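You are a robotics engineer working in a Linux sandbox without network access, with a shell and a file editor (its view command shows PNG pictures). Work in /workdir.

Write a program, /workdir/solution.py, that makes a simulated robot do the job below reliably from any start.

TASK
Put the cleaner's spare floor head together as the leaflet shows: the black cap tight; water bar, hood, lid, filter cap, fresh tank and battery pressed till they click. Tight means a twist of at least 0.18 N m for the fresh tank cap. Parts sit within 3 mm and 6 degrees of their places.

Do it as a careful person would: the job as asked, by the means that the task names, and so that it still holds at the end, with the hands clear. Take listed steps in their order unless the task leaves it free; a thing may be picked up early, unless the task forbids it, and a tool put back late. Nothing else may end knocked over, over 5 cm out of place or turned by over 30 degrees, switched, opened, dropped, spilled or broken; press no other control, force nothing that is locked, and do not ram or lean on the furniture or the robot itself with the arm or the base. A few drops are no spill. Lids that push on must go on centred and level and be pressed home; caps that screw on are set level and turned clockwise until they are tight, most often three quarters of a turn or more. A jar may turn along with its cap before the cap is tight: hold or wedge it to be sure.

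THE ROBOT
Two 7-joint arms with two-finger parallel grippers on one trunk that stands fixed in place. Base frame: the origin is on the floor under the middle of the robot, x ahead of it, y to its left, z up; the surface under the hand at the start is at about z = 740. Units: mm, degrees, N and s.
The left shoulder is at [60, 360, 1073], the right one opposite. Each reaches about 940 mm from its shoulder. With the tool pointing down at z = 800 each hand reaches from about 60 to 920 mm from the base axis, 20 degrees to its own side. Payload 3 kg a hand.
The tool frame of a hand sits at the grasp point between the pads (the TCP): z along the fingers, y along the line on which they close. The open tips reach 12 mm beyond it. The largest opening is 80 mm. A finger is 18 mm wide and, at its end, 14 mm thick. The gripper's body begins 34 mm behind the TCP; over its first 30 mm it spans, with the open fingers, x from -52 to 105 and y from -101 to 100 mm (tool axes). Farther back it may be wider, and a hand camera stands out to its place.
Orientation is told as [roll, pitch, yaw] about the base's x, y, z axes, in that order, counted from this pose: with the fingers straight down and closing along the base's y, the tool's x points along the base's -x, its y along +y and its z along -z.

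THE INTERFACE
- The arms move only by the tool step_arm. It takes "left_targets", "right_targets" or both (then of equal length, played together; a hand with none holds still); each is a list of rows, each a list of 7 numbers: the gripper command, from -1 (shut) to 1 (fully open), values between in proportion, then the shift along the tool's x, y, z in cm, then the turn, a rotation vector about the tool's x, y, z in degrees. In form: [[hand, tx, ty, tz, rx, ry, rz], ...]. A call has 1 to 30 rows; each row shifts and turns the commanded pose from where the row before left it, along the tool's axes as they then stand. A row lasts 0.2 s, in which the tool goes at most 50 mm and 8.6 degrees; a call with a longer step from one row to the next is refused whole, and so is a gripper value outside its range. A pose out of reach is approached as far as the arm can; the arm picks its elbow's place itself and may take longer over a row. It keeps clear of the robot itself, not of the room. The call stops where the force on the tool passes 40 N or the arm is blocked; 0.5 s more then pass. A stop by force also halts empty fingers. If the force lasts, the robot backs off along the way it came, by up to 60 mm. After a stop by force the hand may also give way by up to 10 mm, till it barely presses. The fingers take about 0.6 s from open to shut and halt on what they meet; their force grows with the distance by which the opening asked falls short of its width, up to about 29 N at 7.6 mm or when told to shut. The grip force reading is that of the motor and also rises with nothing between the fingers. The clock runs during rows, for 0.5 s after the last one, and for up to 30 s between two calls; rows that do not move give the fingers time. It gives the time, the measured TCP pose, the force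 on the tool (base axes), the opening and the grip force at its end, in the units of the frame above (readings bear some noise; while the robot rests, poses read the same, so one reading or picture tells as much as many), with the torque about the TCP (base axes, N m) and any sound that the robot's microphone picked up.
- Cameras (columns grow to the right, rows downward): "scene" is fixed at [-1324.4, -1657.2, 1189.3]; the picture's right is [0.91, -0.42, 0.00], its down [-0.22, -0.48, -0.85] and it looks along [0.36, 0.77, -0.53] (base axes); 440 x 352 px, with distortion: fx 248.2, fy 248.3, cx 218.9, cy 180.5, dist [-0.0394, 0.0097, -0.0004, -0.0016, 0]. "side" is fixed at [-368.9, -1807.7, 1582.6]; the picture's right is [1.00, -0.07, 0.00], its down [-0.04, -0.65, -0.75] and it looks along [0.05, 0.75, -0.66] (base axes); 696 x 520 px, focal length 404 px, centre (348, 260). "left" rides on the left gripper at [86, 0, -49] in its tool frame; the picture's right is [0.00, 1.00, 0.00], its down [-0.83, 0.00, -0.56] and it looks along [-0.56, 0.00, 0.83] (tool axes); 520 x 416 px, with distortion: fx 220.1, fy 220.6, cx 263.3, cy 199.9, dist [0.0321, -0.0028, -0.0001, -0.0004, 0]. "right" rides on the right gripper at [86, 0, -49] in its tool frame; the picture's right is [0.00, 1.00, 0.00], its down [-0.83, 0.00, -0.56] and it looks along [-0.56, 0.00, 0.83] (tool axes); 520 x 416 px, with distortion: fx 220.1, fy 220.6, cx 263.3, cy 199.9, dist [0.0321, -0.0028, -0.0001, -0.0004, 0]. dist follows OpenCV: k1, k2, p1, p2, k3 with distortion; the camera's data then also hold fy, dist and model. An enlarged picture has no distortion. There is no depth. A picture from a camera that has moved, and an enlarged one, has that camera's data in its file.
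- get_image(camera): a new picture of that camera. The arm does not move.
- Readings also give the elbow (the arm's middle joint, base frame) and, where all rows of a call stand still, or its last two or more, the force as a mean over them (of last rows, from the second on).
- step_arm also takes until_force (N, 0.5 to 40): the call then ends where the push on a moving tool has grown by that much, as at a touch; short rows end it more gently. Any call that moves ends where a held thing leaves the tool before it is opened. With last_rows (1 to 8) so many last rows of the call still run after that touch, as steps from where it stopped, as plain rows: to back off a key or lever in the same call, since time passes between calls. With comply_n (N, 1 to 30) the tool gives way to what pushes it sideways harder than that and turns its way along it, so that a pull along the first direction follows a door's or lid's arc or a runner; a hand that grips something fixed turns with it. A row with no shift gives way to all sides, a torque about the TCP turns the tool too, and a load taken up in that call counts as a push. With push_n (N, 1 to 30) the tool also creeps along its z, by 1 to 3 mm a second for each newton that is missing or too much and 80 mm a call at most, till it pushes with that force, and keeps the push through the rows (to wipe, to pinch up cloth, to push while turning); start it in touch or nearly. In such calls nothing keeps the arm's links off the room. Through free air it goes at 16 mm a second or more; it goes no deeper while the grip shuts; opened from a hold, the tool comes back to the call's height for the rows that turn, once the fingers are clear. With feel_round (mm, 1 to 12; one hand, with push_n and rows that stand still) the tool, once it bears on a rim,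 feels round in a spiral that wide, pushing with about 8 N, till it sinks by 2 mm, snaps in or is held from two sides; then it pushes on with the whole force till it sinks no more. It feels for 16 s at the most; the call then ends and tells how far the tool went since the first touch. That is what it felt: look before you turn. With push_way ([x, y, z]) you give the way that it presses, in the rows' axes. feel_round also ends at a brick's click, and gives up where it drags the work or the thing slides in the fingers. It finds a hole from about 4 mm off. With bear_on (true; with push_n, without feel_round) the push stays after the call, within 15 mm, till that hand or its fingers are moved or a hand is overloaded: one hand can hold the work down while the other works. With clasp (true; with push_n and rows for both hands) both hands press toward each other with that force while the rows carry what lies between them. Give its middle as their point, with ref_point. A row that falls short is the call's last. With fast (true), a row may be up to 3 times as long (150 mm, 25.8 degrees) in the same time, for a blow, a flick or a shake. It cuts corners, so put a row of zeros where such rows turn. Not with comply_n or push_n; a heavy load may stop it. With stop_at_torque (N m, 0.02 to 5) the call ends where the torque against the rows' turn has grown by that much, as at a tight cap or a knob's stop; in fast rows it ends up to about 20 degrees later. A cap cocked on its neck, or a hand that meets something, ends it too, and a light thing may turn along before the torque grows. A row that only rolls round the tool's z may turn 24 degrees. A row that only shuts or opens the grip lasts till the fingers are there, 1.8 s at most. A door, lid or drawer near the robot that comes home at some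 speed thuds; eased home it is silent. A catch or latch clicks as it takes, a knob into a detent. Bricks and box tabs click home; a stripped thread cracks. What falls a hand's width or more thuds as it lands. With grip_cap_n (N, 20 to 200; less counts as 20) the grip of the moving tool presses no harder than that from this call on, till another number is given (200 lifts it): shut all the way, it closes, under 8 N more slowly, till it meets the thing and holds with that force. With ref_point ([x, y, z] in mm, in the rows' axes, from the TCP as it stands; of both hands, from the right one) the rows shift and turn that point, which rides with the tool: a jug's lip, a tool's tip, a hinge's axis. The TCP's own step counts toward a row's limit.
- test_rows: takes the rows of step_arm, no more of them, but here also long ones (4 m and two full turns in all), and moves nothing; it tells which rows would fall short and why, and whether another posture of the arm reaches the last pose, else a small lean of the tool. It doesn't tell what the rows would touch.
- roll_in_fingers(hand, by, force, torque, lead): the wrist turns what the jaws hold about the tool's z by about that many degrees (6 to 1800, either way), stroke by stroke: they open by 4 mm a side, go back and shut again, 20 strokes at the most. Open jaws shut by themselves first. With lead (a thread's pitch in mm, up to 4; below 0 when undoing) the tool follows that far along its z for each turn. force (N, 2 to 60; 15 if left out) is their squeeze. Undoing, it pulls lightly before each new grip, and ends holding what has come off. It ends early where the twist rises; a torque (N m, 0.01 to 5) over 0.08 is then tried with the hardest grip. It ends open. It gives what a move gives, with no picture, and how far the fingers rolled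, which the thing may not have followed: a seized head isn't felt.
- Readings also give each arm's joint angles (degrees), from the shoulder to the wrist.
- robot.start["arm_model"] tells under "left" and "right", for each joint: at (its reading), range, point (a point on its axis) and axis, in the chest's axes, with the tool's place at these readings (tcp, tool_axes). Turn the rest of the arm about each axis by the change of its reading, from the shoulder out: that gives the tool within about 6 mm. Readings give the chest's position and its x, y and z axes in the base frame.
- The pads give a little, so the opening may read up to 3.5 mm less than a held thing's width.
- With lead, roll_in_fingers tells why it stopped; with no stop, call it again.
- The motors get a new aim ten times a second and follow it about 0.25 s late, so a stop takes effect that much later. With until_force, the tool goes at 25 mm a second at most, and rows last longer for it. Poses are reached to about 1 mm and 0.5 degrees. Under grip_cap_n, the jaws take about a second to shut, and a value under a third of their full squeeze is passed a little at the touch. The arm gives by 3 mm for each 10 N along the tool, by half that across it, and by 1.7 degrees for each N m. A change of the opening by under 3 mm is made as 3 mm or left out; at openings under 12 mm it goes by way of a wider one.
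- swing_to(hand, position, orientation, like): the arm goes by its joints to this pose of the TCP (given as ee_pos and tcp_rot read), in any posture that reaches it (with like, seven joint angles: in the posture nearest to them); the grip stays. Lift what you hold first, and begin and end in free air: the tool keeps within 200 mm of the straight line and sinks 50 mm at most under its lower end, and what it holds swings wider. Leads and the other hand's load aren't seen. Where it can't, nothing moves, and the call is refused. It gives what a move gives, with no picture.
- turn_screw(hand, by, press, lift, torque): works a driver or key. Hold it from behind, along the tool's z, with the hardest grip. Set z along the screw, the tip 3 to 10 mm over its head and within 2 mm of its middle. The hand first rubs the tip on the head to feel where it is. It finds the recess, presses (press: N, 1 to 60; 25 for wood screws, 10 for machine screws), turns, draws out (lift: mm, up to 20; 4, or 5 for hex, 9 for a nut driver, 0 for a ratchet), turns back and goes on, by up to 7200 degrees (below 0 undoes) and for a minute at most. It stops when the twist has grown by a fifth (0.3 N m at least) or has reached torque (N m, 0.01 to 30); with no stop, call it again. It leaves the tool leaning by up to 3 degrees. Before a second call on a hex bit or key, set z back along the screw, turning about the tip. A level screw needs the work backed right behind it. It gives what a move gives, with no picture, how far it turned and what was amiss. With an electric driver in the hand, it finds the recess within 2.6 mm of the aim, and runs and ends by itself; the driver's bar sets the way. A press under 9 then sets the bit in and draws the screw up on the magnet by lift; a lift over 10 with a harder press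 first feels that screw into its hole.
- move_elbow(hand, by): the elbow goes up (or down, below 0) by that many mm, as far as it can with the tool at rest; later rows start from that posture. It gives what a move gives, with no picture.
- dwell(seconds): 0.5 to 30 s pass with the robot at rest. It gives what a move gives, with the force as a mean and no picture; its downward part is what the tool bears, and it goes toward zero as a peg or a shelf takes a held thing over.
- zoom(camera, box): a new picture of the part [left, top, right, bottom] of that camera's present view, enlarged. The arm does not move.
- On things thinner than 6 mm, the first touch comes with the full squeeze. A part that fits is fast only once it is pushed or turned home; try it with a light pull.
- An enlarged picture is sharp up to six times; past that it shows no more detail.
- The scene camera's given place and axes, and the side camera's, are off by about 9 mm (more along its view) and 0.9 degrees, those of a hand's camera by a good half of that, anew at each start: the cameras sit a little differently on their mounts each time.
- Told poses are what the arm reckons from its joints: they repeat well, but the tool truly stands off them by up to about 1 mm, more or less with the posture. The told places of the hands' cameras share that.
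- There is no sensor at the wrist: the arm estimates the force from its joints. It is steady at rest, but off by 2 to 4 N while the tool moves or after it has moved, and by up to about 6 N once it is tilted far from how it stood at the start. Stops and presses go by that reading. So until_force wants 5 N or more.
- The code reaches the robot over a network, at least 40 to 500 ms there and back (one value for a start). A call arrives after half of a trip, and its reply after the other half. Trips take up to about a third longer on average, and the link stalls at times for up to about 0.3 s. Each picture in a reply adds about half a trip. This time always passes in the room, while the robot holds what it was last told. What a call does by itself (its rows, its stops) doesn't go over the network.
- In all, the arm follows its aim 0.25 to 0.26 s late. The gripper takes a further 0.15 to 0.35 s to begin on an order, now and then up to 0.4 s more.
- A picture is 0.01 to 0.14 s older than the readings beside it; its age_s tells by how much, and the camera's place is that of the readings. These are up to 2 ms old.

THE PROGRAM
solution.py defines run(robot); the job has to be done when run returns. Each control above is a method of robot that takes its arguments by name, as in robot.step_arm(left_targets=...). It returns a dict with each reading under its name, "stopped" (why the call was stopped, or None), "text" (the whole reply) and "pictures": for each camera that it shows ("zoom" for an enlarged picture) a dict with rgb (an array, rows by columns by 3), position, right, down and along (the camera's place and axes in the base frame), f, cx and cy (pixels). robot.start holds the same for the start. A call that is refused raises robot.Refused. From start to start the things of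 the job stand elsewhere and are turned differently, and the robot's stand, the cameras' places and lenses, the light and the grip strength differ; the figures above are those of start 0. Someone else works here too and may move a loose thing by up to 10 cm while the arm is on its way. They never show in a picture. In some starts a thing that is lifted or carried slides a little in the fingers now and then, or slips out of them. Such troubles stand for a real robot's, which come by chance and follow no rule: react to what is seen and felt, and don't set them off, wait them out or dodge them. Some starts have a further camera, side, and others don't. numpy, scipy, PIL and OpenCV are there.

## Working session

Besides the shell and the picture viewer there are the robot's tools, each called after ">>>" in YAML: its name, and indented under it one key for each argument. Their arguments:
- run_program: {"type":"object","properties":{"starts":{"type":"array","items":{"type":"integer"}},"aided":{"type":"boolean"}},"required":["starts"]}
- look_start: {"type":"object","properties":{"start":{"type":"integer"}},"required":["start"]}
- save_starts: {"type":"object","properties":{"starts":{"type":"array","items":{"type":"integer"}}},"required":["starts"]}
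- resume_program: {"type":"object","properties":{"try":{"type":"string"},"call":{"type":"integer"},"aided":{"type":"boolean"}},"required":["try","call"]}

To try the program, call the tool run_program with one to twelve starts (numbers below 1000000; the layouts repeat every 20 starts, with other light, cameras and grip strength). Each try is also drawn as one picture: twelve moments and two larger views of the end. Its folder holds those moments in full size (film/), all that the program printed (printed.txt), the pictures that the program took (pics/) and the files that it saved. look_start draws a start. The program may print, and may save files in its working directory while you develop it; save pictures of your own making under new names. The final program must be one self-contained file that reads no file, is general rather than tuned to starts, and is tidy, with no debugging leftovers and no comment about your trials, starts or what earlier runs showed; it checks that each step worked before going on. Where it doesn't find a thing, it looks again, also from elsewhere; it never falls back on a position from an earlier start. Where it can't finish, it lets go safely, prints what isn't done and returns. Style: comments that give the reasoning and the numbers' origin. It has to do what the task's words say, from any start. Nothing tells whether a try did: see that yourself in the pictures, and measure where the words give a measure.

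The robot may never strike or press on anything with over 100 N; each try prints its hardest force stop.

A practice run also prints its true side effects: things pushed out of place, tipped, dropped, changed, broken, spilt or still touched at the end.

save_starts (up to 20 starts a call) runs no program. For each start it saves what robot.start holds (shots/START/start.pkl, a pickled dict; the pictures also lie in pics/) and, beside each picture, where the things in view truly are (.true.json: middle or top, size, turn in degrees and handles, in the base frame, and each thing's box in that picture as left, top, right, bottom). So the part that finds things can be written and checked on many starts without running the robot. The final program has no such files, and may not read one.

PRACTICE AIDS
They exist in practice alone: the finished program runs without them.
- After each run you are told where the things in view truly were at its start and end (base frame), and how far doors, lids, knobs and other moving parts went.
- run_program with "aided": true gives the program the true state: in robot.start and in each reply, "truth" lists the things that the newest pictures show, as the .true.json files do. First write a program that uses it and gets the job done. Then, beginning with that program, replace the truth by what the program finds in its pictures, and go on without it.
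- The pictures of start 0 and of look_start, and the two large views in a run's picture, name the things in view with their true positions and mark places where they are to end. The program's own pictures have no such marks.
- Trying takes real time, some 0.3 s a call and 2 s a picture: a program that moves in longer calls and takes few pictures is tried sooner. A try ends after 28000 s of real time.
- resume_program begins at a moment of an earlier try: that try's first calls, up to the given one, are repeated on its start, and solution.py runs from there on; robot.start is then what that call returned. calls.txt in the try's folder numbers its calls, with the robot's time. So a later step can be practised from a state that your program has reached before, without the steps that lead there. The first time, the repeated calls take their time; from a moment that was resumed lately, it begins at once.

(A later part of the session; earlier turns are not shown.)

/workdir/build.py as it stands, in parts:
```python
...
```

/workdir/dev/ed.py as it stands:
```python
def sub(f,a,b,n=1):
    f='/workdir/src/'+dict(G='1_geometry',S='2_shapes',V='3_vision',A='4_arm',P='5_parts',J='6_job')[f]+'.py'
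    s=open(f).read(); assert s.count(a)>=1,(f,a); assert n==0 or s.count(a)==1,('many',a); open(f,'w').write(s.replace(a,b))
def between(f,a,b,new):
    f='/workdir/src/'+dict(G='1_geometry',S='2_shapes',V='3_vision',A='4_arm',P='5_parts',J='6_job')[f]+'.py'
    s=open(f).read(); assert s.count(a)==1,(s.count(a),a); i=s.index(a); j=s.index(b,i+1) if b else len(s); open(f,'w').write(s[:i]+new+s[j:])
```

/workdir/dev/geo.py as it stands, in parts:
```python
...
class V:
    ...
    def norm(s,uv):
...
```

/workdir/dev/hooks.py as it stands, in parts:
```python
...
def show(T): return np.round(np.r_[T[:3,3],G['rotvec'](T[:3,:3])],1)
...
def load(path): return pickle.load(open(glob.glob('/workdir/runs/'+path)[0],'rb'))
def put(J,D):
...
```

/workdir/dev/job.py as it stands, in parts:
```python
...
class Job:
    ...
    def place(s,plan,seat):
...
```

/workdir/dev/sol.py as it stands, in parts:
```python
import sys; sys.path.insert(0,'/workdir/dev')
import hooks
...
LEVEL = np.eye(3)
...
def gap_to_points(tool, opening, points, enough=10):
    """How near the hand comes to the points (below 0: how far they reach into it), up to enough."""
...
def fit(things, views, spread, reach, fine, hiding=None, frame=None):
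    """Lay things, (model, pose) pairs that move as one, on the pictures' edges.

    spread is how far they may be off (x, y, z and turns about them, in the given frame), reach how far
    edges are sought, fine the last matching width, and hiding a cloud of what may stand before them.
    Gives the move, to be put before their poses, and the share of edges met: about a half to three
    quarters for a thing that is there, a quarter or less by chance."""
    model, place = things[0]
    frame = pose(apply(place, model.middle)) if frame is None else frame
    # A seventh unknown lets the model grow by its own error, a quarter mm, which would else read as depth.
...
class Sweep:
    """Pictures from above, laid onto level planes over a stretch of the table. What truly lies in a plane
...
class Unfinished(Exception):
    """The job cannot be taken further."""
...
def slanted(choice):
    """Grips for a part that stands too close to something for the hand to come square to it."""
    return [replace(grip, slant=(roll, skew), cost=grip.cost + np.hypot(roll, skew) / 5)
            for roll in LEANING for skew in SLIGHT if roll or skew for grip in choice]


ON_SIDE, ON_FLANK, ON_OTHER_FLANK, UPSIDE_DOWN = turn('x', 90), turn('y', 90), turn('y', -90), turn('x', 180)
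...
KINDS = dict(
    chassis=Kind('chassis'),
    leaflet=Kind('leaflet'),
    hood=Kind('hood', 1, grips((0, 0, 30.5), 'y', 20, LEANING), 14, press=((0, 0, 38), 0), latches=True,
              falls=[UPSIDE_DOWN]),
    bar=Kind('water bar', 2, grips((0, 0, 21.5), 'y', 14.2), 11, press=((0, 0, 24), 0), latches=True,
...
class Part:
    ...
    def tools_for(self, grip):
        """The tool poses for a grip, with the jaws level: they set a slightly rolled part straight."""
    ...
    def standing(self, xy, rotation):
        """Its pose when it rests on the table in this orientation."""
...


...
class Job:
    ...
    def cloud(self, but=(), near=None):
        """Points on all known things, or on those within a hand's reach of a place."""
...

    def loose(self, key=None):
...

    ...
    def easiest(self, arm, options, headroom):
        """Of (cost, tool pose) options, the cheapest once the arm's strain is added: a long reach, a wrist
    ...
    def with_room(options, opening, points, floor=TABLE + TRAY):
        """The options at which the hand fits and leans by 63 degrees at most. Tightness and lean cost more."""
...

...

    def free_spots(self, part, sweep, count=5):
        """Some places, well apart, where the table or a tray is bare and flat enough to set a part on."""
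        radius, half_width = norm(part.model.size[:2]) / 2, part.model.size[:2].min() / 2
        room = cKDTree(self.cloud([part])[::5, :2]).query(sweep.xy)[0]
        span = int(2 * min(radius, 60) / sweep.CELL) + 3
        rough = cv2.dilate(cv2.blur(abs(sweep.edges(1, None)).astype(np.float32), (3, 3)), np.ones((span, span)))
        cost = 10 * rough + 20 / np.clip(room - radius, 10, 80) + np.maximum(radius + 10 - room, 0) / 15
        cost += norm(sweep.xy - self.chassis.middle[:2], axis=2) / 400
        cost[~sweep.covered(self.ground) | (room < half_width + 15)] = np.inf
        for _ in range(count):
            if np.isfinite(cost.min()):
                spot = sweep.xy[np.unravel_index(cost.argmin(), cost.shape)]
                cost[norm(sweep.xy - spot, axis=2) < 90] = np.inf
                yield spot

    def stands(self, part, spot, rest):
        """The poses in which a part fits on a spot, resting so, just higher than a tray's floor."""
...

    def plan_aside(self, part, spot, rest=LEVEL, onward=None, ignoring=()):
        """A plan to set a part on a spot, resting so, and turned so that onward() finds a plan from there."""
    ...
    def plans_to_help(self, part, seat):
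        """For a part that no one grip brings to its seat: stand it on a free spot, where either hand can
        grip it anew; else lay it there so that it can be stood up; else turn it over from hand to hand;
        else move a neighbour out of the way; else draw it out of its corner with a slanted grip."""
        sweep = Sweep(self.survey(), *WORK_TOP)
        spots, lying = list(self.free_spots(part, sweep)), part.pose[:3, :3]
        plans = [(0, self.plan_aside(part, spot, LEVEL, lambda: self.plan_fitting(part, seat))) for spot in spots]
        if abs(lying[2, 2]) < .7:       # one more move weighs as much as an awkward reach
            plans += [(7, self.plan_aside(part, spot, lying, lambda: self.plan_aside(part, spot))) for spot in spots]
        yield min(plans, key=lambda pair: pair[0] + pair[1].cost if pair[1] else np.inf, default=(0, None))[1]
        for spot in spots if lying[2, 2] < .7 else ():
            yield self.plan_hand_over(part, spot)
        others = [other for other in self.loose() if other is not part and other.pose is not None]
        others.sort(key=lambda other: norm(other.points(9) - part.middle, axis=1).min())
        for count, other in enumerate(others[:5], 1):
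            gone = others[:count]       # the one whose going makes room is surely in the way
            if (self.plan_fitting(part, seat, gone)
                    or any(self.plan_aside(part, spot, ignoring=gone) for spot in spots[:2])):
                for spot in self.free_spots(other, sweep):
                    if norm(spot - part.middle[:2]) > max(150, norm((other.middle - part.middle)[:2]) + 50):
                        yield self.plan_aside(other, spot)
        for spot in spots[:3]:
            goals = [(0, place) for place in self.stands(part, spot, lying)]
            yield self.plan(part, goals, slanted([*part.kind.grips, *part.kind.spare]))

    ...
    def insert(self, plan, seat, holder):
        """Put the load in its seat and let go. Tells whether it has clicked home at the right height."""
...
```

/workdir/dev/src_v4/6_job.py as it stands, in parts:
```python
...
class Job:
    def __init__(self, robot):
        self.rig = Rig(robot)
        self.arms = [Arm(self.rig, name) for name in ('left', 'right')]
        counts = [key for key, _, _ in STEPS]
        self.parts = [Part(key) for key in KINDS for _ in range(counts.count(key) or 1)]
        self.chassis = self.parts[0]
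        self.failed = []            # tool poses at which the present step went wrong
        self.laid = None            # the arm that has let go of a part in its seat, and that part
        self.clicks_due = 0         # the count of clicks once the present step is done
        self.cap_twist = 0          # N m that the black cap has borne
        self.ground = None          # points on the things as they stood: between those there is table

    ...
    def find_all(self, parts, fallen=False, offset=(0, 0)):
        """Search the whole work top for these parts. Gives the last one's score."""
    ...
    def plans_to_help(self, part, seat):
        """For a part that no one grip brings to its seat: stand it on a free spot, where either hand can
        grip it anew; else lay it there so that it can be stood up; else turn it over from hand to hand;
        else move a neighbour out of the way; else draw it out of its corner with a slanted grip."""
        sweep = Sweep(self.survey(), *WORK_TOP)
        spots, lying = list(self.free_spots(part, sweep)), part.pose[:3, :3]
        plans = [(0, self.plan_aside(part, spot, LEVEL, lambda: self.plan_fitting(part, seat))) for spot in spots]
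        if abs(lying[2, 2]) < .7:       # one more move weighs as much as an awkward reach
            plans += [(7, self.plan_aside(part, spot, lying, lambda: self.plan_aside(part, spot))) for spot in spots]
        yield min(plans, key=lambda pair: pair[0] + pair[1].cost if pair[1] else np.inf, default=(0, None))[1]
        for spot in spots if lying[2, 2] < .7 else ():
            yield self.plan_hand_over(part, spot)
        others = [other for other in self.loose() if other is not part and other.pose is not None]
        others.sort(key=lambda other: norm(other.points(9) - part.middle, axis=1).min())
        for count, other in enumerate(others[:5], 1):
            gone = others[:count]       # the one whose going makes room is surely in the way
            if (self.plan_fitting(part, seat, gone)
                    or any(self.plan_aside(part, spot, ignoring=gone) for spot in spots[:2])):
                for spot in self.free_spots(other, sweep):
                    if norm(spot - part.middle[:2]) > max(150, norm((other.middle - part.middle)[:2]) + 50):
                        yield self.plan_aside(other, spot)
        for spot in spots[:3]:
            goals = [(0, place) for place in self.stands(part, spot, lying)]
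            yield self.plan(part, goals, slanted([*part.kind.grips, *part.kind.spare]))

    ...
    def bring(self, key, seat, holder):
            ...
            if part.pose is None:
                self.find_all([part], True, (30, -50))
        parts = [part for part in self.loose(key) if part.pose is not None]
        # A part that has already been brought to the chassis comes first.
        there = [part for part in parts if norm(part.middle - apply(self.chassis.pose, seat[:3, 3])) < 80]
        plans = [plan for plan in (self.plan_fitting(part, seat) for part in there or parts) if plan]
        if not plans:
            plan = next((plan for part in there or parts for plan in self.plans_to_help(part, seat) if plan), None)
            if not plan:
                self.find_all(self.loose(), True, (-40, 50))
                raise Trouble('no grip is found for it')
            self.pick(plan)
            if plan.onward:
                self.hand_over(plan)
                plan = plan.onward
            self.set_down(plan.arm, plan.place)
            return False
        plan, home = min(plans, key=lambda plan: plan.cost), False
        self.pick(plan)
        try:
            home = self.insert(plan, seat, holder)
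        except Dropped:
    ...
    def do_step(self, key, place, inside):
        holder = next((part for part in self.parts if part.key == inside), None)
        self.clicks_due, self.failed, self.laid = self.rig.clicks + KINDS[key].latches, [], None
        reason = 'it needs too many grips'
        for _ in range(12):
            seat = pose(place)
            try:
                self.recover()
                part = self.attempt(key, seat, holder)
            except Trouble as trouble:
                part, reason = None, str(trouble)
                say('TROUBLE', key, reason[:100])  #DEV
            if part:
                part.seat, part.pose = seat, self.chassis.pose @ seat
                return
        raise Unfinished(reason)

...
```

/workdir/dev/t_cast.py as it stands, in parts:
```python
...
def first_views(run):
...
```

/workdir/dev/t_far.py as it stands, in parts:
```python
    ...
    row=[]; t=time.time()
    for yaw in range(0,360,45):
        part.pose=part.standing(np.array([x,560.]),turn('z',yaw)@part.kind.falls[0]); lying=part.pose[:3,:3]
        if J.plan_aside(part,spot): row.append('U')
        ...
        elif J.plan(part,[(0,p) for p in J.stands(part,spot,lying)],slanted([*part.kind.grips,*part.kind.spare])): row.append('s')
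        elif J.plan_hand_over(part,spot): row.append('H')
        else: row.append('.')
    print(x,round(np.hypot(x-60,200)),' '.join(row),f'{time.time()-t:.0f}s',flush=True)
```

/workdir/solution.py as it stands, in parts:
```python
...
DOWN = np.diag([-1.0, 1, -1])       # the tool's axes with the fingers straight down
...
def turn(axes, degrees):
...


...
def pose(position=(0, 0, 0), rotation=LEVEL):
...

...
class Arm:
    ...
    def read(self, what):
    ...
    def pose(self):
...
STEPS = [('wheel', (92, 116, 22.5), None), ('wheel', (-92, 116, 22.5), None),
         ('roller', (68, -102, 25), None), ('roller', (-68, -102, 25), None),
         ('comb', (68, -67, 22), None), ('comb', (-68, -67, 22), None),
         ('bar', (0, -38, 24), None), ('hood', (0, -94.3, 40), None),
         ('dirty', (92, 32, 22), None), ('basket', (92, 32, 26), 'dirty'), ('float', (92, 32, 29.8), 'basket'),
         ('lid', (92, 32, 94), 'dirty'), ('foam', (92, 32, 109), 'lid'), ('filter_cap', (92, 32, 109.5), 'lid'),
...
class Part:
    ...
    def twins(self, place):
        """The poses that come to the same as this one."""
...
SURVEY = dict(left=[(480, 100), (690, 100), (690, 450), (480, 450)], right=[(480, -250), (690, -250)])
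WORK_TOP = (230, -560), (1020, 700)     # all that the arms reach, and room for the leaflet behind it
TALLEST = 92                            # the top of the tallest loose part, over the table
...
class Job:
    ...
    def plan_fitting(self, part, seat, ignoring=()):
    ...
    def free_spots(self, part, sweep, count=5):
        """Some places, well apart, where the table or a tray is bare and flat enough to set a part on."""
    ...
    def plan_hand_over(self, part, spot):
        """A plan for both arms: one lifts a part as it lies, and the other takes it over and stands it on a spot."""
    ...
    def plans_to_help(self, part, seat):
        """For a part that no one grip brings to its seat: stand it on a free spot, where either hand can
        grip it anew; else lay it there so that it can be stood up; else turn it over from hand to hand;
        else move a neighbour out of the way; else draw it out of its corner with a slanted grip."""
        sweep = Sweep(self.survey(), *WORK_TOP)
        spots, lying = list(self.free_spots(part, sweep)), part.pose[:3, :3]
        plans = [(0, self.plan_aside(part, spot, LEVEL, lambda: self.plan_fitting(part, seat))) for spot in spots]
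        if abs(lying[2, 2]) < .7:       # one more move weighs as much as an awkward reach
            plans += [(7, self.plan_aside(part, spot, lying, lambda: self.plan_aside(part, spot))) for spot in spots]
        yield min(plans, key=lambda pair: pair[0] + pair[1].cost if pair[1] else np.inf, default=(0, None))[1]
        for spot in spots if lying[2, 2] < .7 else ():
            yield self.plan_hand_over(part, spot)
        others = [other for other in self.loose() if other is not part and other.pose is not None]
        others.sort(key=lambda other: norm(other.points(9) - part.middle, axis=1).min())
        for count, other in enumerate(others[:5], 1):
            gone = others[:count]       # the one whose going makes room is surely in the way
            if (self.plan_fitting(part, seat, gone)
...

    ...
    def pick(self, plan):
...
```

```bash
cd /workdir; sed -n 196,239p src/2_shapes.py; cat > dev/t_far2.py <<'E'
import sys,time,pickle,glob; sys.path.insert(0,'/workdir/dev')
from sol import *
import hooks
class R: pass
D=hooks.load('050_start129/state_16.pkl'); r=R(); r.start={**D['now'],'pictures':D['pictures']}; J=Job(r); hooks.put(J,D)
part=J.loose('cap')[0]; spot=np.array([500,480.]); print(show(part.pose), J.plan_aside(part,spot) is not None)
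part.pose=part.standing(np.array([650,560.]),ON_SIDE); print(show(part.pose))
here=J.cloud([part],part.middle); goals=J.stands(part,spot,LEVEL)
for grip in part.kind.spare[::2]:
    T=part.tools_for(grip); picks=J.with_room([(0,t) for t in T],grip.span+3,here)
    places=J.with_room([(0,g@grip.tool) for g in goals],grip.width+6,J.cloud([part],spot))
    if picks or places: print(show(grip.tool),len(T),len(picks),len(places),round(gap_to_points(grip.tool,grip.width+7,part.model.skin[::3]),1),[round(J.easiest(a,picks,90)[0],1) for a in J.arms])
E
timeout 60 python3 dev/t_far2.py
```

```text
    boxes += [(x0, x1, -y1, -y0, z0, z1) for x0, x1, y0, y1, z0, z1 in boxes]
    boxes += [(-23, 23, -102, 102, -55, -34), (-31, 31, -102, 102, -110, -55), (-52, -29, -18, 18, -83, -45),
              (23, 115, -16, 16, -90, -45), (-55, 55, -55, 55, -260, -100)]
    return np.array(boxes, float).reshape(-1, 3, 2)


def corners(boxes):
    return boxes[..., [0, 1, 2], CORNERS]


def gap_to_points(tool, opening, points, enough=10):
    """How near the hand comes to the points (below 0: how far they reach into it), up to enough."""
    boxes, gap = hand_boxes(opening), enough
    lowest = apply(tool, corners(boxes))[..., 2].min()
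    local = apply(inv(tool), points[points[:, 2] > lowest - enough])
    local = local[((local > boxes[:, :, 0].min(0) - enough) & (local < boxes[:, :, 1].max(0) + enough)).all(1)]
    for bounds in boxes:
        near = local[(local[:, 2] > bounds[2, 0] - enough) & (local[:, 2] < bounds[2, 1] + enough)]
        if len(near):
            out = np.maximum(bounds[:, 0] - near, near - bounds[:, 1])
            gap = min(gap, np.where(out.max(1) > 0, norm(np.maximum(out, 0), axis=1), out.max(1)).min())
    return gap


def clearance(tool, opening, points, floor=TABLE + TRAY):
    """The hand's least distance from the points and the floor, here and on its way straight up."""
    gap = apply(tool, corners(hand_boxes(opening)))[..., 2].min() - floor
    for height in (0, 30, 70):
        if gap > 0:
            gap = min(gap, gap_to_points(lifted(tool, height), opening, points))
    return gap


def hands_pass(*hands):
    """Whether two hands, each a (pose, opening), stay 6 mm apart, also as either draws back from the other."""
    lattice = np.stack(np.meshgrid(*[np.linspace(0, 1, 7)] * 3), -1).reshape(-1, 1, 3)
    for (tool, opening), (other, its_opening) in (hands, hands[::-1]):
        low, high = hand_boxes(its_opening).transpose(2, 0, 1)
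        points = apply(other, low + lattice * (high - low)).reshape(-1, 3)
        if any(gap_to_points(tool @ pose((0, 0, -back)), opening, points) < 6 for back in (0, 25, 50)):
            return False
    return True


[722.1 462.8 740.2   0.2  -0.8   0.2] True
[650.  573.  760.9  90.    0.    0. ]
[-5.2  0.  14.   0.  60.   0. ] 6 3 0 3.6 [np.float64(6.4), inf]
[-5.8  0.  15.4  0.  75.   0. ] 6 3 0 3.6 [np.float64(2.3), inf]
[-6.  0. 17.  0. 90.  0.] 6 3 0 3.6 [np.float64(1.4), inf]
[ -5.8   0.   18.6   0.  105.    0. ] 6 3 0 3.6 [np.float64(2.4), inf]
[ -5.2   0.   20.    0.  120.    0. ] 6 3 0 3.6 [np.float64(5.4), inf]
[ -4.2   0.   21.2   0.  135.    0. ] 6 3 0 3.6 [np.float64(10.2), inf]
[ -3.    0.   22.2   0.  150.    0. ] 6 0 12 3.6 [inf, inf]
[ -1.6   0.   22.8   0.  165.    0. ] 6 0 12 3.6 [inf, inf]
[  0.   0.  23.   0. 180.   0.] 6 0 12 3.6 [inf, inf]
[   1.6    0.    22.8   -0.  -165.    -0. ] 6 0 12 3.6 [inf, inf]
[   3.     0.    22.2   -0.  -150.    -0. ] 6 0 12 3.6 [inf, inf]
[   4.2    0.    21.2   -0.  -135.    -0. ] 6 0 12 3.6 [inf, inf]
[   5.2    0.    20.    -0.  -120.    -0. ] 6 3 0 3.6 [inf, inf]
[   5.8    0.    18.6   -0.  -105.    -0. ] 6 3 0 3.6 [np.float64(3.0), inf]
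[  6.   0.  17.  -0. -90.  -0.] 6 3 0 3.6 [np.float64(1.7), inf]
[  5.8   0.   15.4   0.  -75.    0. ] 6 3 0 3.6 [np.float64(2.4), inf]
[  5.2   0.   14.    0.  -60.    0. ] 6 3 0 3.6 [np.float64(4.7), inf]
[  4.2   0.   12.8   0.  -45.    0. ] 6 3 0 3.6 [np.float64(8.7), inf]
[-5.2  0.   6.   0.  60.   0. ] 6 3 0 3.6 [np.float64(6.4), inf]
[-5.8  0.   7.4  0.  75.   0. ] 6 3 0 3.6 [np.float64(2.4), inf]
[-6.  0.  9.  0. 90.  0.] 6 3 0 3.6 [np.float64(1.5), inf]
[ -5.8   0.   10.6   0.  105.    0. ] 6 3 0 3.6 [np.float64(2.4), inf]
[ -5.2   0.   12.    0.  120.    0. ] 6 3 0 3.6 [np.float64(5.4), inf]
[ -4.2   0.   13.2   0.  135.    0. ] 6 3 0 3.6 [np.float64(10.3), inf]
[ -1.6   0.   14.8   0.  165.    0. ] 6 0 12 3.6 [inf, inf]
[  0.   0.  15.   0. 180.   0.] 6 0 12 3.6 [inf, inf]
[   1.6    0.    14.8   -0.  -165.    -0. ] 6 0 12 3.6 [inf, inf]
[   5.2    0.    12.    -0.  -120.    -0. ] 6 3 0 3.6 [inf, inf]
[   5.8    0.    10.6   -0.  -105.    -0. ] 6 3 0 3.6 [np.float64(3.0), inf]
[  6.   0.   9.  -0. -90.  -0.] 6 3 0 3.6 [np.float64(1.8), inf]
[  5.8   0.    7.4   0.  -75.    0. ] 6 3 0 3.6 [np.float64(2.4), inf]
[  5.2   0.    6.    0.  -60.    0. ] 6 3 0 3.6 [np.float64(4.7), inf]
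[  4.2   0.    4.8   0.  -45.    0. ] 6 3 0 3.6 [np.float64(8.6), inf]
```

```bash
cd /workdir; cat > dev/e.py <<'E'
from ed import *
sub('J','''        spots, lying = list(self.free_spots(part, sweep)), part.pose[:3, :3]
''','''        spots, lying = list(self.free_spots(part, sweep)), part.pose[:3, :3]
        if part.kind.fold == 0:         # its grips close along its y, so that has to be level where it is laid
            lying = min(part.twins(part.pose), key=lambda twin: abs(twin[2, 1]))[:3, :3]
''')
E
(cd dev && python3 e.py); python3 build.py dev - ; cp dev/final_v4.py solution.py; cd dev; python3 - <<'E'
s=open('t_far.py').read()
s=s.replace("lying=part.pose[:3,:3]","lying=min(part.twins(part.pose),key=lambda t:abs(t[2,1]))[:3,:3]")
s=s.replace("        elif J.plan_hand_over(part,spot): row.append('H')\n","")
s=s.replace("range(0,360,45)","range(0,180,30)")
open('t_far.py','w').write(s)
E
timeout 200 python3 t_far.py cap "[720,780,820,850,880,910]"
```

```text
[427.82 135.41 782.56] 12
720 690 L L L L L L 13s
780 747 L L L L L L 14s
820 786 L L L L L L 14s
850 815 L L L L L L 15s
880 844 s s s L L L 39s
910 873 . . . L L s 45s
```

```bash
cd /workdir; cat > dev/e.py <<'E'
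from ed import *
sub('P','''    """Grips for a part that stands too close to something for the hand to come square to it."""
    return [replace(grip, slant=(roll, skew), cost=grip.cost + np.hypot(roll, skew) / 5)
            for roll in LEANING for skew in SLIGHT if roll or skew for grip in choice]''','''    """The grips at every slant, for a part that is too far off or too hemmed in to be met square."""
    return [replace(grip, slant=(roll, skew), cost=grip.cost + np.hypot(roll, skew) / 5)
            for roll in LEANING for skew in SLIGHT for grip in choice]''')
sub('J','''        else move a neighbour out of the way; else draw it out of its corner with a slanted grip."""''',
'''        else move a neighbour out of the way; else fetch it out of its corner just as it lies."""''')
sub('J','''            if not plan:
                self.find_all(self.loose(), True, (-40, 50))
''','''            if not plan:
                self.searches += 1
                if self.searches > 2:
                    raise Unfinished(f'the {KINDS[key].name} is not found where a hand can take it')
                self.find_all(self.loose(), True, np.array([-40, 50]) * (-1) ** self.searches)
''')
sub('J','''        self.laid = None            # the arm''','''        self.searches = 0           # how often the present step found no grip, and all was sought anew
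        self.laid = None            # the arm''')
sub('J','''        self.clicks_due, self.failed, self.laid = self.rig.clicks + KINDS[key].latches, [], None
''','''        self.clicks_due, self.failed, self.searches, self.laid = self.rig.clicks + KINDS[key].latches, [], 0, None
''')
E
(cd dev && python3 e.py); grep -n "offset\|(-40, 50)\|(30, -50)" src/6_job.py
```

```text
130:    def survey(self, offset=(0, 0)):
135:            views += [self.look_down(arm, np.add(xy, offset), 1110) for xy in SURVEY[arm.name]]
178:    def find_all(self, parts, fallen=False, offset=(0, 0)):
180:        sweep, score = Sweep(self.survey(offset), *WORK_TOP), 0
193:        views = [self.look_down(arm, place[:2] + offset, 1030) for offset in ((-10, -70), (90, 0), (-10, 70))]
205:        if score < enough and self.find_all([part], True, (-40, 50)) < enough:
473:        offset = (inv(arm.pose) @ goal)[:3, 3] * [1, 0, 1]
474:        arm.load = Load(part, pose(offset) @ inv(grip.tool), grip.width, goal @ inv(grip.tool))
781:                self.find_all([part], True, (30, -50))
872:            self.find_all(poor, offset=(-40, 50))
```

```bash
cd /workdir; cat > dev/e.py <<'E'
from ed import *
sub('J','''                self.searches += 1
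                if self.searches > 2:
                    raise Unfinished(f'the {KINDS[key].name} is not found where a hand can take it')
                self.find_all(self.loose(), True, np.array([-40, 50]) * (-1) ** self.searches)
''','''                if self.searches == len(ELSEWHERE):
                    raise Unfinished(f'the {KINDS[key].name} is not found where a hand can take it')
                self.find_all(self.loose(), True, ELSEWHERE[self.searches])
                self.searches += 1
''')
sub('J','self.find_all([part], True, (-40, 50))','self.find_all([part], True, ELSEWHERE[0])')
sub('J','self.find_all([part], True, (30, -50))','self.find_all([part], True, ELSEWHERE[1])')
sub('J','self.find_all(poor, offset=(-40, 50))','self.find_all(poor, offset=ELSEWHERE[0])')
sub('J','''WORK_TOP = (230''','''ELSEWHERE = (-40, 50), (30, -50)        # shifts of those viewpoints that bare what the fingers hid
WORK_TOP = (230''')
E
(cd dev && python3 e.py); python3 build.py dev -; cat > dev/t_far3.py <<'E'
import sys,time,pickle,glob; sys.path.insert(0,'/workdir/dev')
from t_cast import *
import hooks
class R: pass
D=hooks.load('050_start129/state_16.pkl'); r=R(); r.start={**D['now'],'pictures':D['pictures']}; J=Job(r); hooks.put(J,D)
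V=first_views('/workdir/runs/050_start129'); J.survey=lambda offset=0:V['left']+V['right']
part=J.loose('cap')[0]; seat=pose(STEPS[16][1])
for x,yaw in ((700,30),(870,100)):
    part.pose=part.standing(np.array([x,520.]),turn('z',yaw)@ON_SIDE@turn('z',40))
    for _ in range(2):
        t=time.time(); p=next((p for p in J.plans_to_help(part,seat) if p),None)
        print(x,p and (p.part.key,p.arm.name,bool(p.onward),p.grip.slant,show(p.pick@pose(rotation=DOWN)),show(p.place@pose(rotation=DOWN))),f'{time.time()-t:.0f}s',flush=True)
        if not p or p.onward: break
        part.pose=p.place@inv(p.grip.tool)
E
cd dev; timeout 240 python3 t_far3.py; cd ..; python3 build.py final; awk 'length>120' solution.py; grep -c 'say(\|debug(\|#DEV\|#FINAL\|hooks' solution.py
```

```text
700 ('cap', 'left', False, (0, 0), array([698. , 523.5, 766.9,  -0. ,   0. , 120. ]), array([ 568.3,  377.5,  771.9,    1.8,   -6.5, -149.9])) 40s
700 ('cap', 'left', False, (0, 0), array([580. , 383.6, 768.9, -15.7,  58.6,  27.2]), array([ 573.5,  381.6,  767.2,  -31.3,  -18.1, -116.8])) 84s
870 ('cap', 'left', False, (0, 0), array([ 864.5,  519. ,  766.7,   22.2,    1.9, -168.6]), array([ 567.4,  375.8,  771.7,   20.4,    0.6, -138.2])) 42s
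0
```

```bash
cd /workdir; cat > dev/e.py <<'E'
from ed import *
sub('J','''    def free_spots(self, part, sweep, count=5):
        """Some places, well apart, where the table or a tray is bare and flat enough to set a part on."""''',
'''    def free_spots(self, part, sweep, count=5, arm=None):
        """Some places, well apart, where the table or a tray is bare and flat enough to set a part on.
        Given an arm, they lie 100 mm inside what it reaches with the tool pointing down."""''')
sub('J','''        for _ in range(count):
            if np.isfinite(cost.min()):''','''        if arm:
            cost[norm(sweep.xy - arm.shoulder[:2], axis=2) > 700] = np.inf
        for _ in range(count):
            if np.isfinite(cost.min()):''')
sub('J','''        for spot in spots if lying[2, 2] < .7 else ():
''','''        farther = max(self.arms, key=lambda arm: norm(arm.shoulder - part.middle))
        for spot in (*spots, *self.free_spots(part, sweep, 3, farther)) if lying[2, 2] < .7 else ():
''')
E
(cd dev && python3 e.py); python3 build.py dev -; python3 build.py final; cd dev; sed -i 's/((700,30),(870,100))/eval(sys.argv[1])/' t_far3.py; (timeout 170 python3 t_far3.py "[(700,30)]" > a.txt 2>&1 &  timeout 170 python3 t_far3.py "[(870,100)]" > b.txt 2>&1; wait); cat a.txt b.txt
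```

```text
700 ('cap', 'left', False, (0, 0), array([698. , 523.5, 766.9,  -0. ,   0. , 120. ]), array([ 568.3,  377.5,  771.9,    1.8,   -6.5, -149.9])) 92s
870 ('cap', 'left', False, (0, 0), array([ 864.5,  519. ,  766.7,   22.2,    1.9, -168.6]), array([ 567.4,  375.8,  771.7,   20.4,    0.6, -138.2])) 95s
```

```bash
cd /workdir; grep -A40 "TROUBLE cap it slipped" runs/040_start96/moves.txt | grep -v '^ *#' | cut -c1-200; cat > dev/t_far4.py <<'E'
import sys,time,pickle,glob; sys.path.insert(0,'/workdir/dev')
from t_cast import *
import hooks
class R: pass
D=hooks.load('050_start129/state_16.pkl'); r=R(); r.start={**D['now'],'pictures':D['pictures']}; J=Job(r); hooks.put(J,D)
V=first_views('/workdir/runs/050_start129'); sweep=Sweep(V['left']+V['right'],*WORK_TOP)
part=J.loose('cap')[0]; part.pose=part.standing(np.array([700,520.]),turn('z',30)@ON_SIDE@turn('z',40))
print(list(J.free_spots(part,sweep)),list(J.free_spots(part,sweep,3,J.arms[1])))
for spot in (np.array([480,-150.]),*J.free_spots(part,sweep,1,J.arms[1])):
    t=time.time(); p=J.plan_hand_over(part,spot); print(spot,p and (show(p.grip.tool),show(p.onward.grip.tool)),time.time()-t,flush=True)
E
cd dev; timeout 80 python3 t_far4.py
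```

```text
TROUBLE cap it slipped from the fingers
 again cap 0.18 [600.1 146.9 782.2  87.1  -4.   -3.9]
found cap:0.33
cap left cost 3.2 pick [590.7 307.5 763.4   0.4   0.4 -89.9] place [496.8 139.  870.9  -0.2  -0.2 -65.9] room 7.3 7.7
 flips 0.46 0.19 [(-1, np.float64(0.47), np.float64(0.21))]
 seen [ 0.6 -1.2 -0.1 -0.2 -0.5 -0.3] 0.46 0.19 [0.28 0.27]
 again cap 0.17 [ 587.   308.8  769.2 -154.2   78.    -7.9]
found cap:0.33
TROUBLE cap the jaws did not close on it
cap left cost 3.3 pick [591.2 308.3 763.1   0.3   1.  -29.8] place [496.8 139.  870.9  -0.2  -0.2 -65.9] room 6.9 7.7
[array([590., 121.]), array([ 674., -224.]), array([671., 526.]), array([614.,  34.]), array([572., 379.])] [array([ 674., -224.]), array([611.,  61.]), array([575., -65.])]
[ 480. -150.] None 1.4959137439727783
[ 674. -224.] (array([ -4.2,   0. ,   4.8,  68.9,  -0. , 166.3]), array([   0. ,    0. ,   21. ,  127.3, -127.3,   -0. ])) 9.205371141433716
```

```bash
cd /workdir; grep -A120 "TROUBLE filter_cap it slipped" runs/040_start98/moves.txt | grep -v '^ *#' | cut -c1-180 | head -30; echo; for f in runs/0[2-5]*/moves.txt; do grep -H "^\(cap\|filter_cap\|foam\|float\|sieve\) .* cost" $f | awk '{ s=$0; sub(/.*place \[/,"",s); split(s,a," "); if (a[3]>950) print substr($0,1,170) }'; done
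```

```text
TROUBLE filter_cap it slipped from the fingers
 again filter_cap 0.46 [ 532.  -125.9  770.6  124.3  129.8   -0.7]
filter_cap right cost 2.4 pick [ 532.  -125.9  766.6   -0.4    0.4   92.5] place [ 450.    -9.5 1040.    80.9   46.7  -46.7] room 10 10
 flips 0.67 0.62 [(1, np.float64(0.48), np.float64(0.43))]
 seen [ 1.3 -0.   1.  -0.2  1.2  0.1] 0.67 0.62 [0.48 0.75]
 held [-0.5  0.1 -0.7  0.2 -0.6 -0. ] 0.38 wide [-0.1 -1.2 -0. ] 0.47
filter_cap left cost 3.2 pick [509.3 448.7 766.1  -0.   -0.  -44.6] place [ 566.1   -2.9  871.1   -0.3   -0.  -120.1] room 10 6.9
 seen [ 0.4  0.5 -0.8  0.3 -0.2 -0.3] 0.85 0.73 [0.52 0.7 ]
 held [0.4 0.  0.1 0.2 0.2 0. ] 0.75 wide [-0.7 -0.1  5.5] 0.46
 seat [-0.8 -1.4 -0.8] 0.55
 holder [0.3 0.1 0.2] 0.65
 short 1.0 off [ 0.2 -0.2] drop 0.0
 pushed -0.1 True
[step 14 at call 346, 862 s]
fresh right cost 4.4 pick [ 662.6 -214.4  808.8    0.    -0.2    6.2] place [565.5 179.6 825.3  -0.2   0.2  -0.1] room 10 10
 seen [-0.6  0.  -0.4 -0.1 -0.4 -0.1] 0.75 0.64 [0.7  0.74]
 held [-0.1  0.   0.1 -0.1  0.1 -0. ] 0.63 wide [-0.1  0.1  0.1] 0.62
 seat [0.1 0.4 0.8] 0.64
 short 1.4 off [-0.4 -0.2] drop 0.0
 pushed 0.2 True
[step 15 at call 365, 919 s]
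sieve right cost 5.8 pick [ 477.1 -266.8  768.1    0.2   -0.3   60.4] place [542.7 180.2 863.3  -0.    0.2  59.8] room 10 3.7
 seen [ 0.5  1.  -0.5 -0.2  0.  -0.1] 0.65 0.65 [0.82 0.91]
 held [-0.1  0.  -0.4 -0.1 -0.3  0. ] 0.49 wide [-0.4 -0.2 -0.6] 0.48
 seat [-0.4 -0.3 -0.2] 0.55
 holder [-0.   0.   0.1] 0.71
 short -0.7 off [-0.4 -0.1] drop 4.5
 check [ 0.2 -0.  -0.4 -0.1 -0.4 -0.1] 0.64 free [ 0.2 -0.1 -0.3 -0.1 -0.4 -0.2] 0.64
[step 16 at call 382, 954 s]
cap left cost 3.0 pick [680.3 304.2 765.8   0.    0.1 -30.3] place [542.3 180.3 870.6  -0.   -0.2 -60.2] room 9.7 7.7

runs/039_start93/moves.txt:cap left cost 2.4 pick [572.8 213.9 767.6   0.4   0.5 -75.3] place [ 450.    10.  1040.   -87.8  -23.5  -23.5] room 10 10
runs/039_start94/moves.txt:filter_cap right cost 3.2 pick [495.9 -78.7 766.    0.   -0.2   0.2] place [ 450.    -9.5 1040.    87.8  -23.5   23.5] room 6.4 10
runs/039_start94/moves.txt:filter_cap right cost 3.8 pick [370.7 105.6 765.3  -0.9   0.4 128.9] place [ 450.6   -9.4 1041.1   80.5   24.6  -21.6] room 9.2 10
runs/039_start94/moves.txt:sieve right cost 5.3 pick [ 411.6 -204.9  766.9    0.     0.2  -15. ] place [ 449.1  -13.4 1041.5   80.5  -24.6   21.6] room 10 10
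runs/039_start94/moves.txt:sieve right cost 5.6 pick [421.4 165.5 777.1   3.2  -0.1 177.9] place [ 450.    -5.5 1040.    80.9   46.7  -46.7] room 3.0 10
runs/040_start98/moves.txt:filter_cap right cost 2.4 pick [ 532.  -125.9  766.6   -0.4    0.4   92.5] place [ 450.    -9.5 1040.    80.9   46.7  -46.7] room 10 10
```

```bash
cd /workdir; cat > dev/e.py <<'E'
from ed import *
sub('J','''        if part.kind.fold == 0:         # its grips close along its y, so that has to be level where it is laid
            lying = min(part.twins(part.pose), key=lambda twin: abs(twin[2, 1]))[:3, :3]
        plans = [(0, self.plan_aside(part, spot, LEVEL, lambda: self.plan_fitting(part, seat))) for spot in spots]
        if abs(lying[2, 2]) < .7:       # one more move weighs as much as an awkward reach
''','''        plans = [(0, self.plan_aside(part, spot, LEVEL, lambda: self.plan_fitting(part, seat))) for spot in spots]
        if part.kind.fold == 0:         # its grips close along its y, so that has to be level wherever it is laid
            lying = min(part.twins(part.pose), key=lambda twin: abs(twin[2, 1]))[:3, :3]
        elif abs(lying[2, 2]) < .7:     # one more move weighs as much as an awkward reach
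''')
E
(cd dev && python3 e.py); python3 build.py dev -; python3 build.py final; cd dev; (timeout 130 python3 t_far3.py "[(700,30)]" > a.txt 2>&1 &  timeout 130 python3 t_far3.py "[(870,100)]" > b.txt 2>&1; wait); cat a.txt b.txt; cd ..; awk 'length>120' solution.py; grep -c 'say(\|debug(\|#DEV\|#FINAL\|hooks' solution.py; diff dev/final_v4.py solution.py
```

```text
700 ('cap', 'left', True, (0, 0), array([695.9, 527.1, 765.2, -46.7,  27. , 112.7]), array([ 450.6,    9.2, 1041.3,  -65.6,   25.3,   50.4])) 27s
870 ('cap', 'left', False, (0, 0), array([ 864.5,  519. ,  766.7,   22.2,    1.9, -168.6]), array([595. , 118.6, 771.7,   7.5,  14. , -19.2])) 92s
0
1069c1069
<     """Grips for a part that stands too close to something for the hand to come square to it."""
---
>     """The grips at every slant, for a part that is too far off or too hemmed in to be met square."""
1071c1071
<             for roll in LEANING for skew in SLIGHT if roll or skew for grip in choice]
---
>             for roll in LEANING for skew in SLIGHT for grip in choice]
1231a1232
> ELSEWHERE = (-40, 50), (30, -50)        # shifts of those viewpoints that bare what the fingers hid
1247a1249
>         self.searches = 0           # how often the present step found no grip, and all was sought anew
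1427c1429
<         if score < enough and self.find_all([part], True, (-40, 50)) < enough:
---
>         if score < enough and self.find_all([part], True, ELSEWHERE[0]) < enough:
1537,1538c1539,1541
<     def free_spots(self, part, sweep, count=5):
<         """Some places, well apart, where the table or a tray is bare and flat enough to set a part on."""
---
>     def free_spots(self, part, sweep, count=5, arm=None):
>         """Some places, well apart, where the table or a tray is bare and flat enough to set a part on.
>         Given an arm, they lie 100 mm inside what it reaches with the tool pointing down."""
1545a1549,1550
>         if arm:
>             cost[norm(sweep.xy - arm.shoulder[:2], axis=2) > 700] = np.inf
1620c1625
<         else move a neighbour out of the way; else draw it out of its corner with a slanted grip."""
---
>         else move a neighbour out of the way; else fetch it out of its corner just as it lies."""
1624c1629,1631
<         if abs(lying[2, 2]) < .7:       # one more move weighs as much as an awkward reach
---
>         if part.kind.fold == 0:         # its grips close along its y, so that has to be level wherever it is laid
>             lying = min(part.twins(part.pose), key=lambda twin: abs(twin[2, 1]))[:3, :3]
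>         elif abs(lying[2, 2]) < .7:     # one more move weighs as much as an awkward reach
1627c1634,1635
<         for spot in spots if lying[2, 2] < .7 else ():
---
>         farther = max(self.arms, key=lambda arm: norm(arm.shoulder - part.middle))
>         for spot in (*spots, *self.free_spots(part, sweep, 3, farther)) if lying[2, 2] < .7 else ():
1981c1989
<                 self.find_all([part], True, (30, -50))
---
>                 self.find_all([part], True, ELSEWHERE[1])
1989c1997,2000
<                 self.find_all(self.loose(), True, (-40, 50))
---
>                 if self.searches == len(ELSEWHERE):
>                     raise Unfinished(f'the {KINDS[key].name} is not found where a hand can take it')
>                 self.find_all(self.loose(), True, ELSEWHERE[self.searches])
>                 self.searches += 1
2044c2055
<         self.clicks_due, self.failed, self.laid = self.rig.clicks + KINDS[key].latches, [], None
---
>         self.clicks_due, self.failed, self.searches, self.laid = self.rig.clicks + KINDS[key].latches, [], 0, None
2068c2079
<             self.find_all(poor, offset=(-40, 50))
---
>             self.find_all(poor, offset=ELSEWHERE[0])
```

```bash
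cd /workdir; cp solution.py dev/final_v5.py; rm -rf dev/src_v5; cp -r src dev/src_v5; cd /tmp && python3 -c "
import importlib.util as u; s=u.spec_from_file_location('s','/workdir/solution.py'); m=u.module_from_spec(s); s.loader.exec_module(m); print(m.run)"
```

```text
Traceback (most recent call last):
  File "<string>", line 2, in <module>
    import importlib.util as u; s=u.spec_from_file_location('s','/workdir/solution.py'); m=u.module_from_spec(s); s.loader.exec_module(m); print(m.run)
                                                                                                                  ~~~~~~~~~~~~~~~~~~~~^^^
  File "<frozen importlib._bootstrap_external>", line 1023, in exec_module
  File "<frozen importlib._bootstrap>", line 488, in _call_with_frames_removed
  File "/workdir/solution.py", line 1205, in <module>
    @dataclass
     ^^^^^^^^^
    return wrap(cls)
    return _process_class(cls, init, repr, eq, order, unsafe_hash,
                          frozen, match_args, kw_only, slots,
                          weakref_slot)
    and _is_type(type, cls, dataclasses, dataclasses.KW_ONLY,
        ~~~~~~~~^^^^^^^^^^^^^^^^^^^^^^^^^^^^^^^^^^^^^^^^^^^^^
                 _is_kw_only))):
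                 ^^^^^^^^^^^^
    ns = sys.modules.get(cls.__module__).__dict__
         ^^^^^^^^^^^^^^^^^^^^^^^^^^^^^^^^^^^^^^^^
AttributeError: 'NoneType' object has no attribute '__dict__'. Did you mean: '__dir__'?
```

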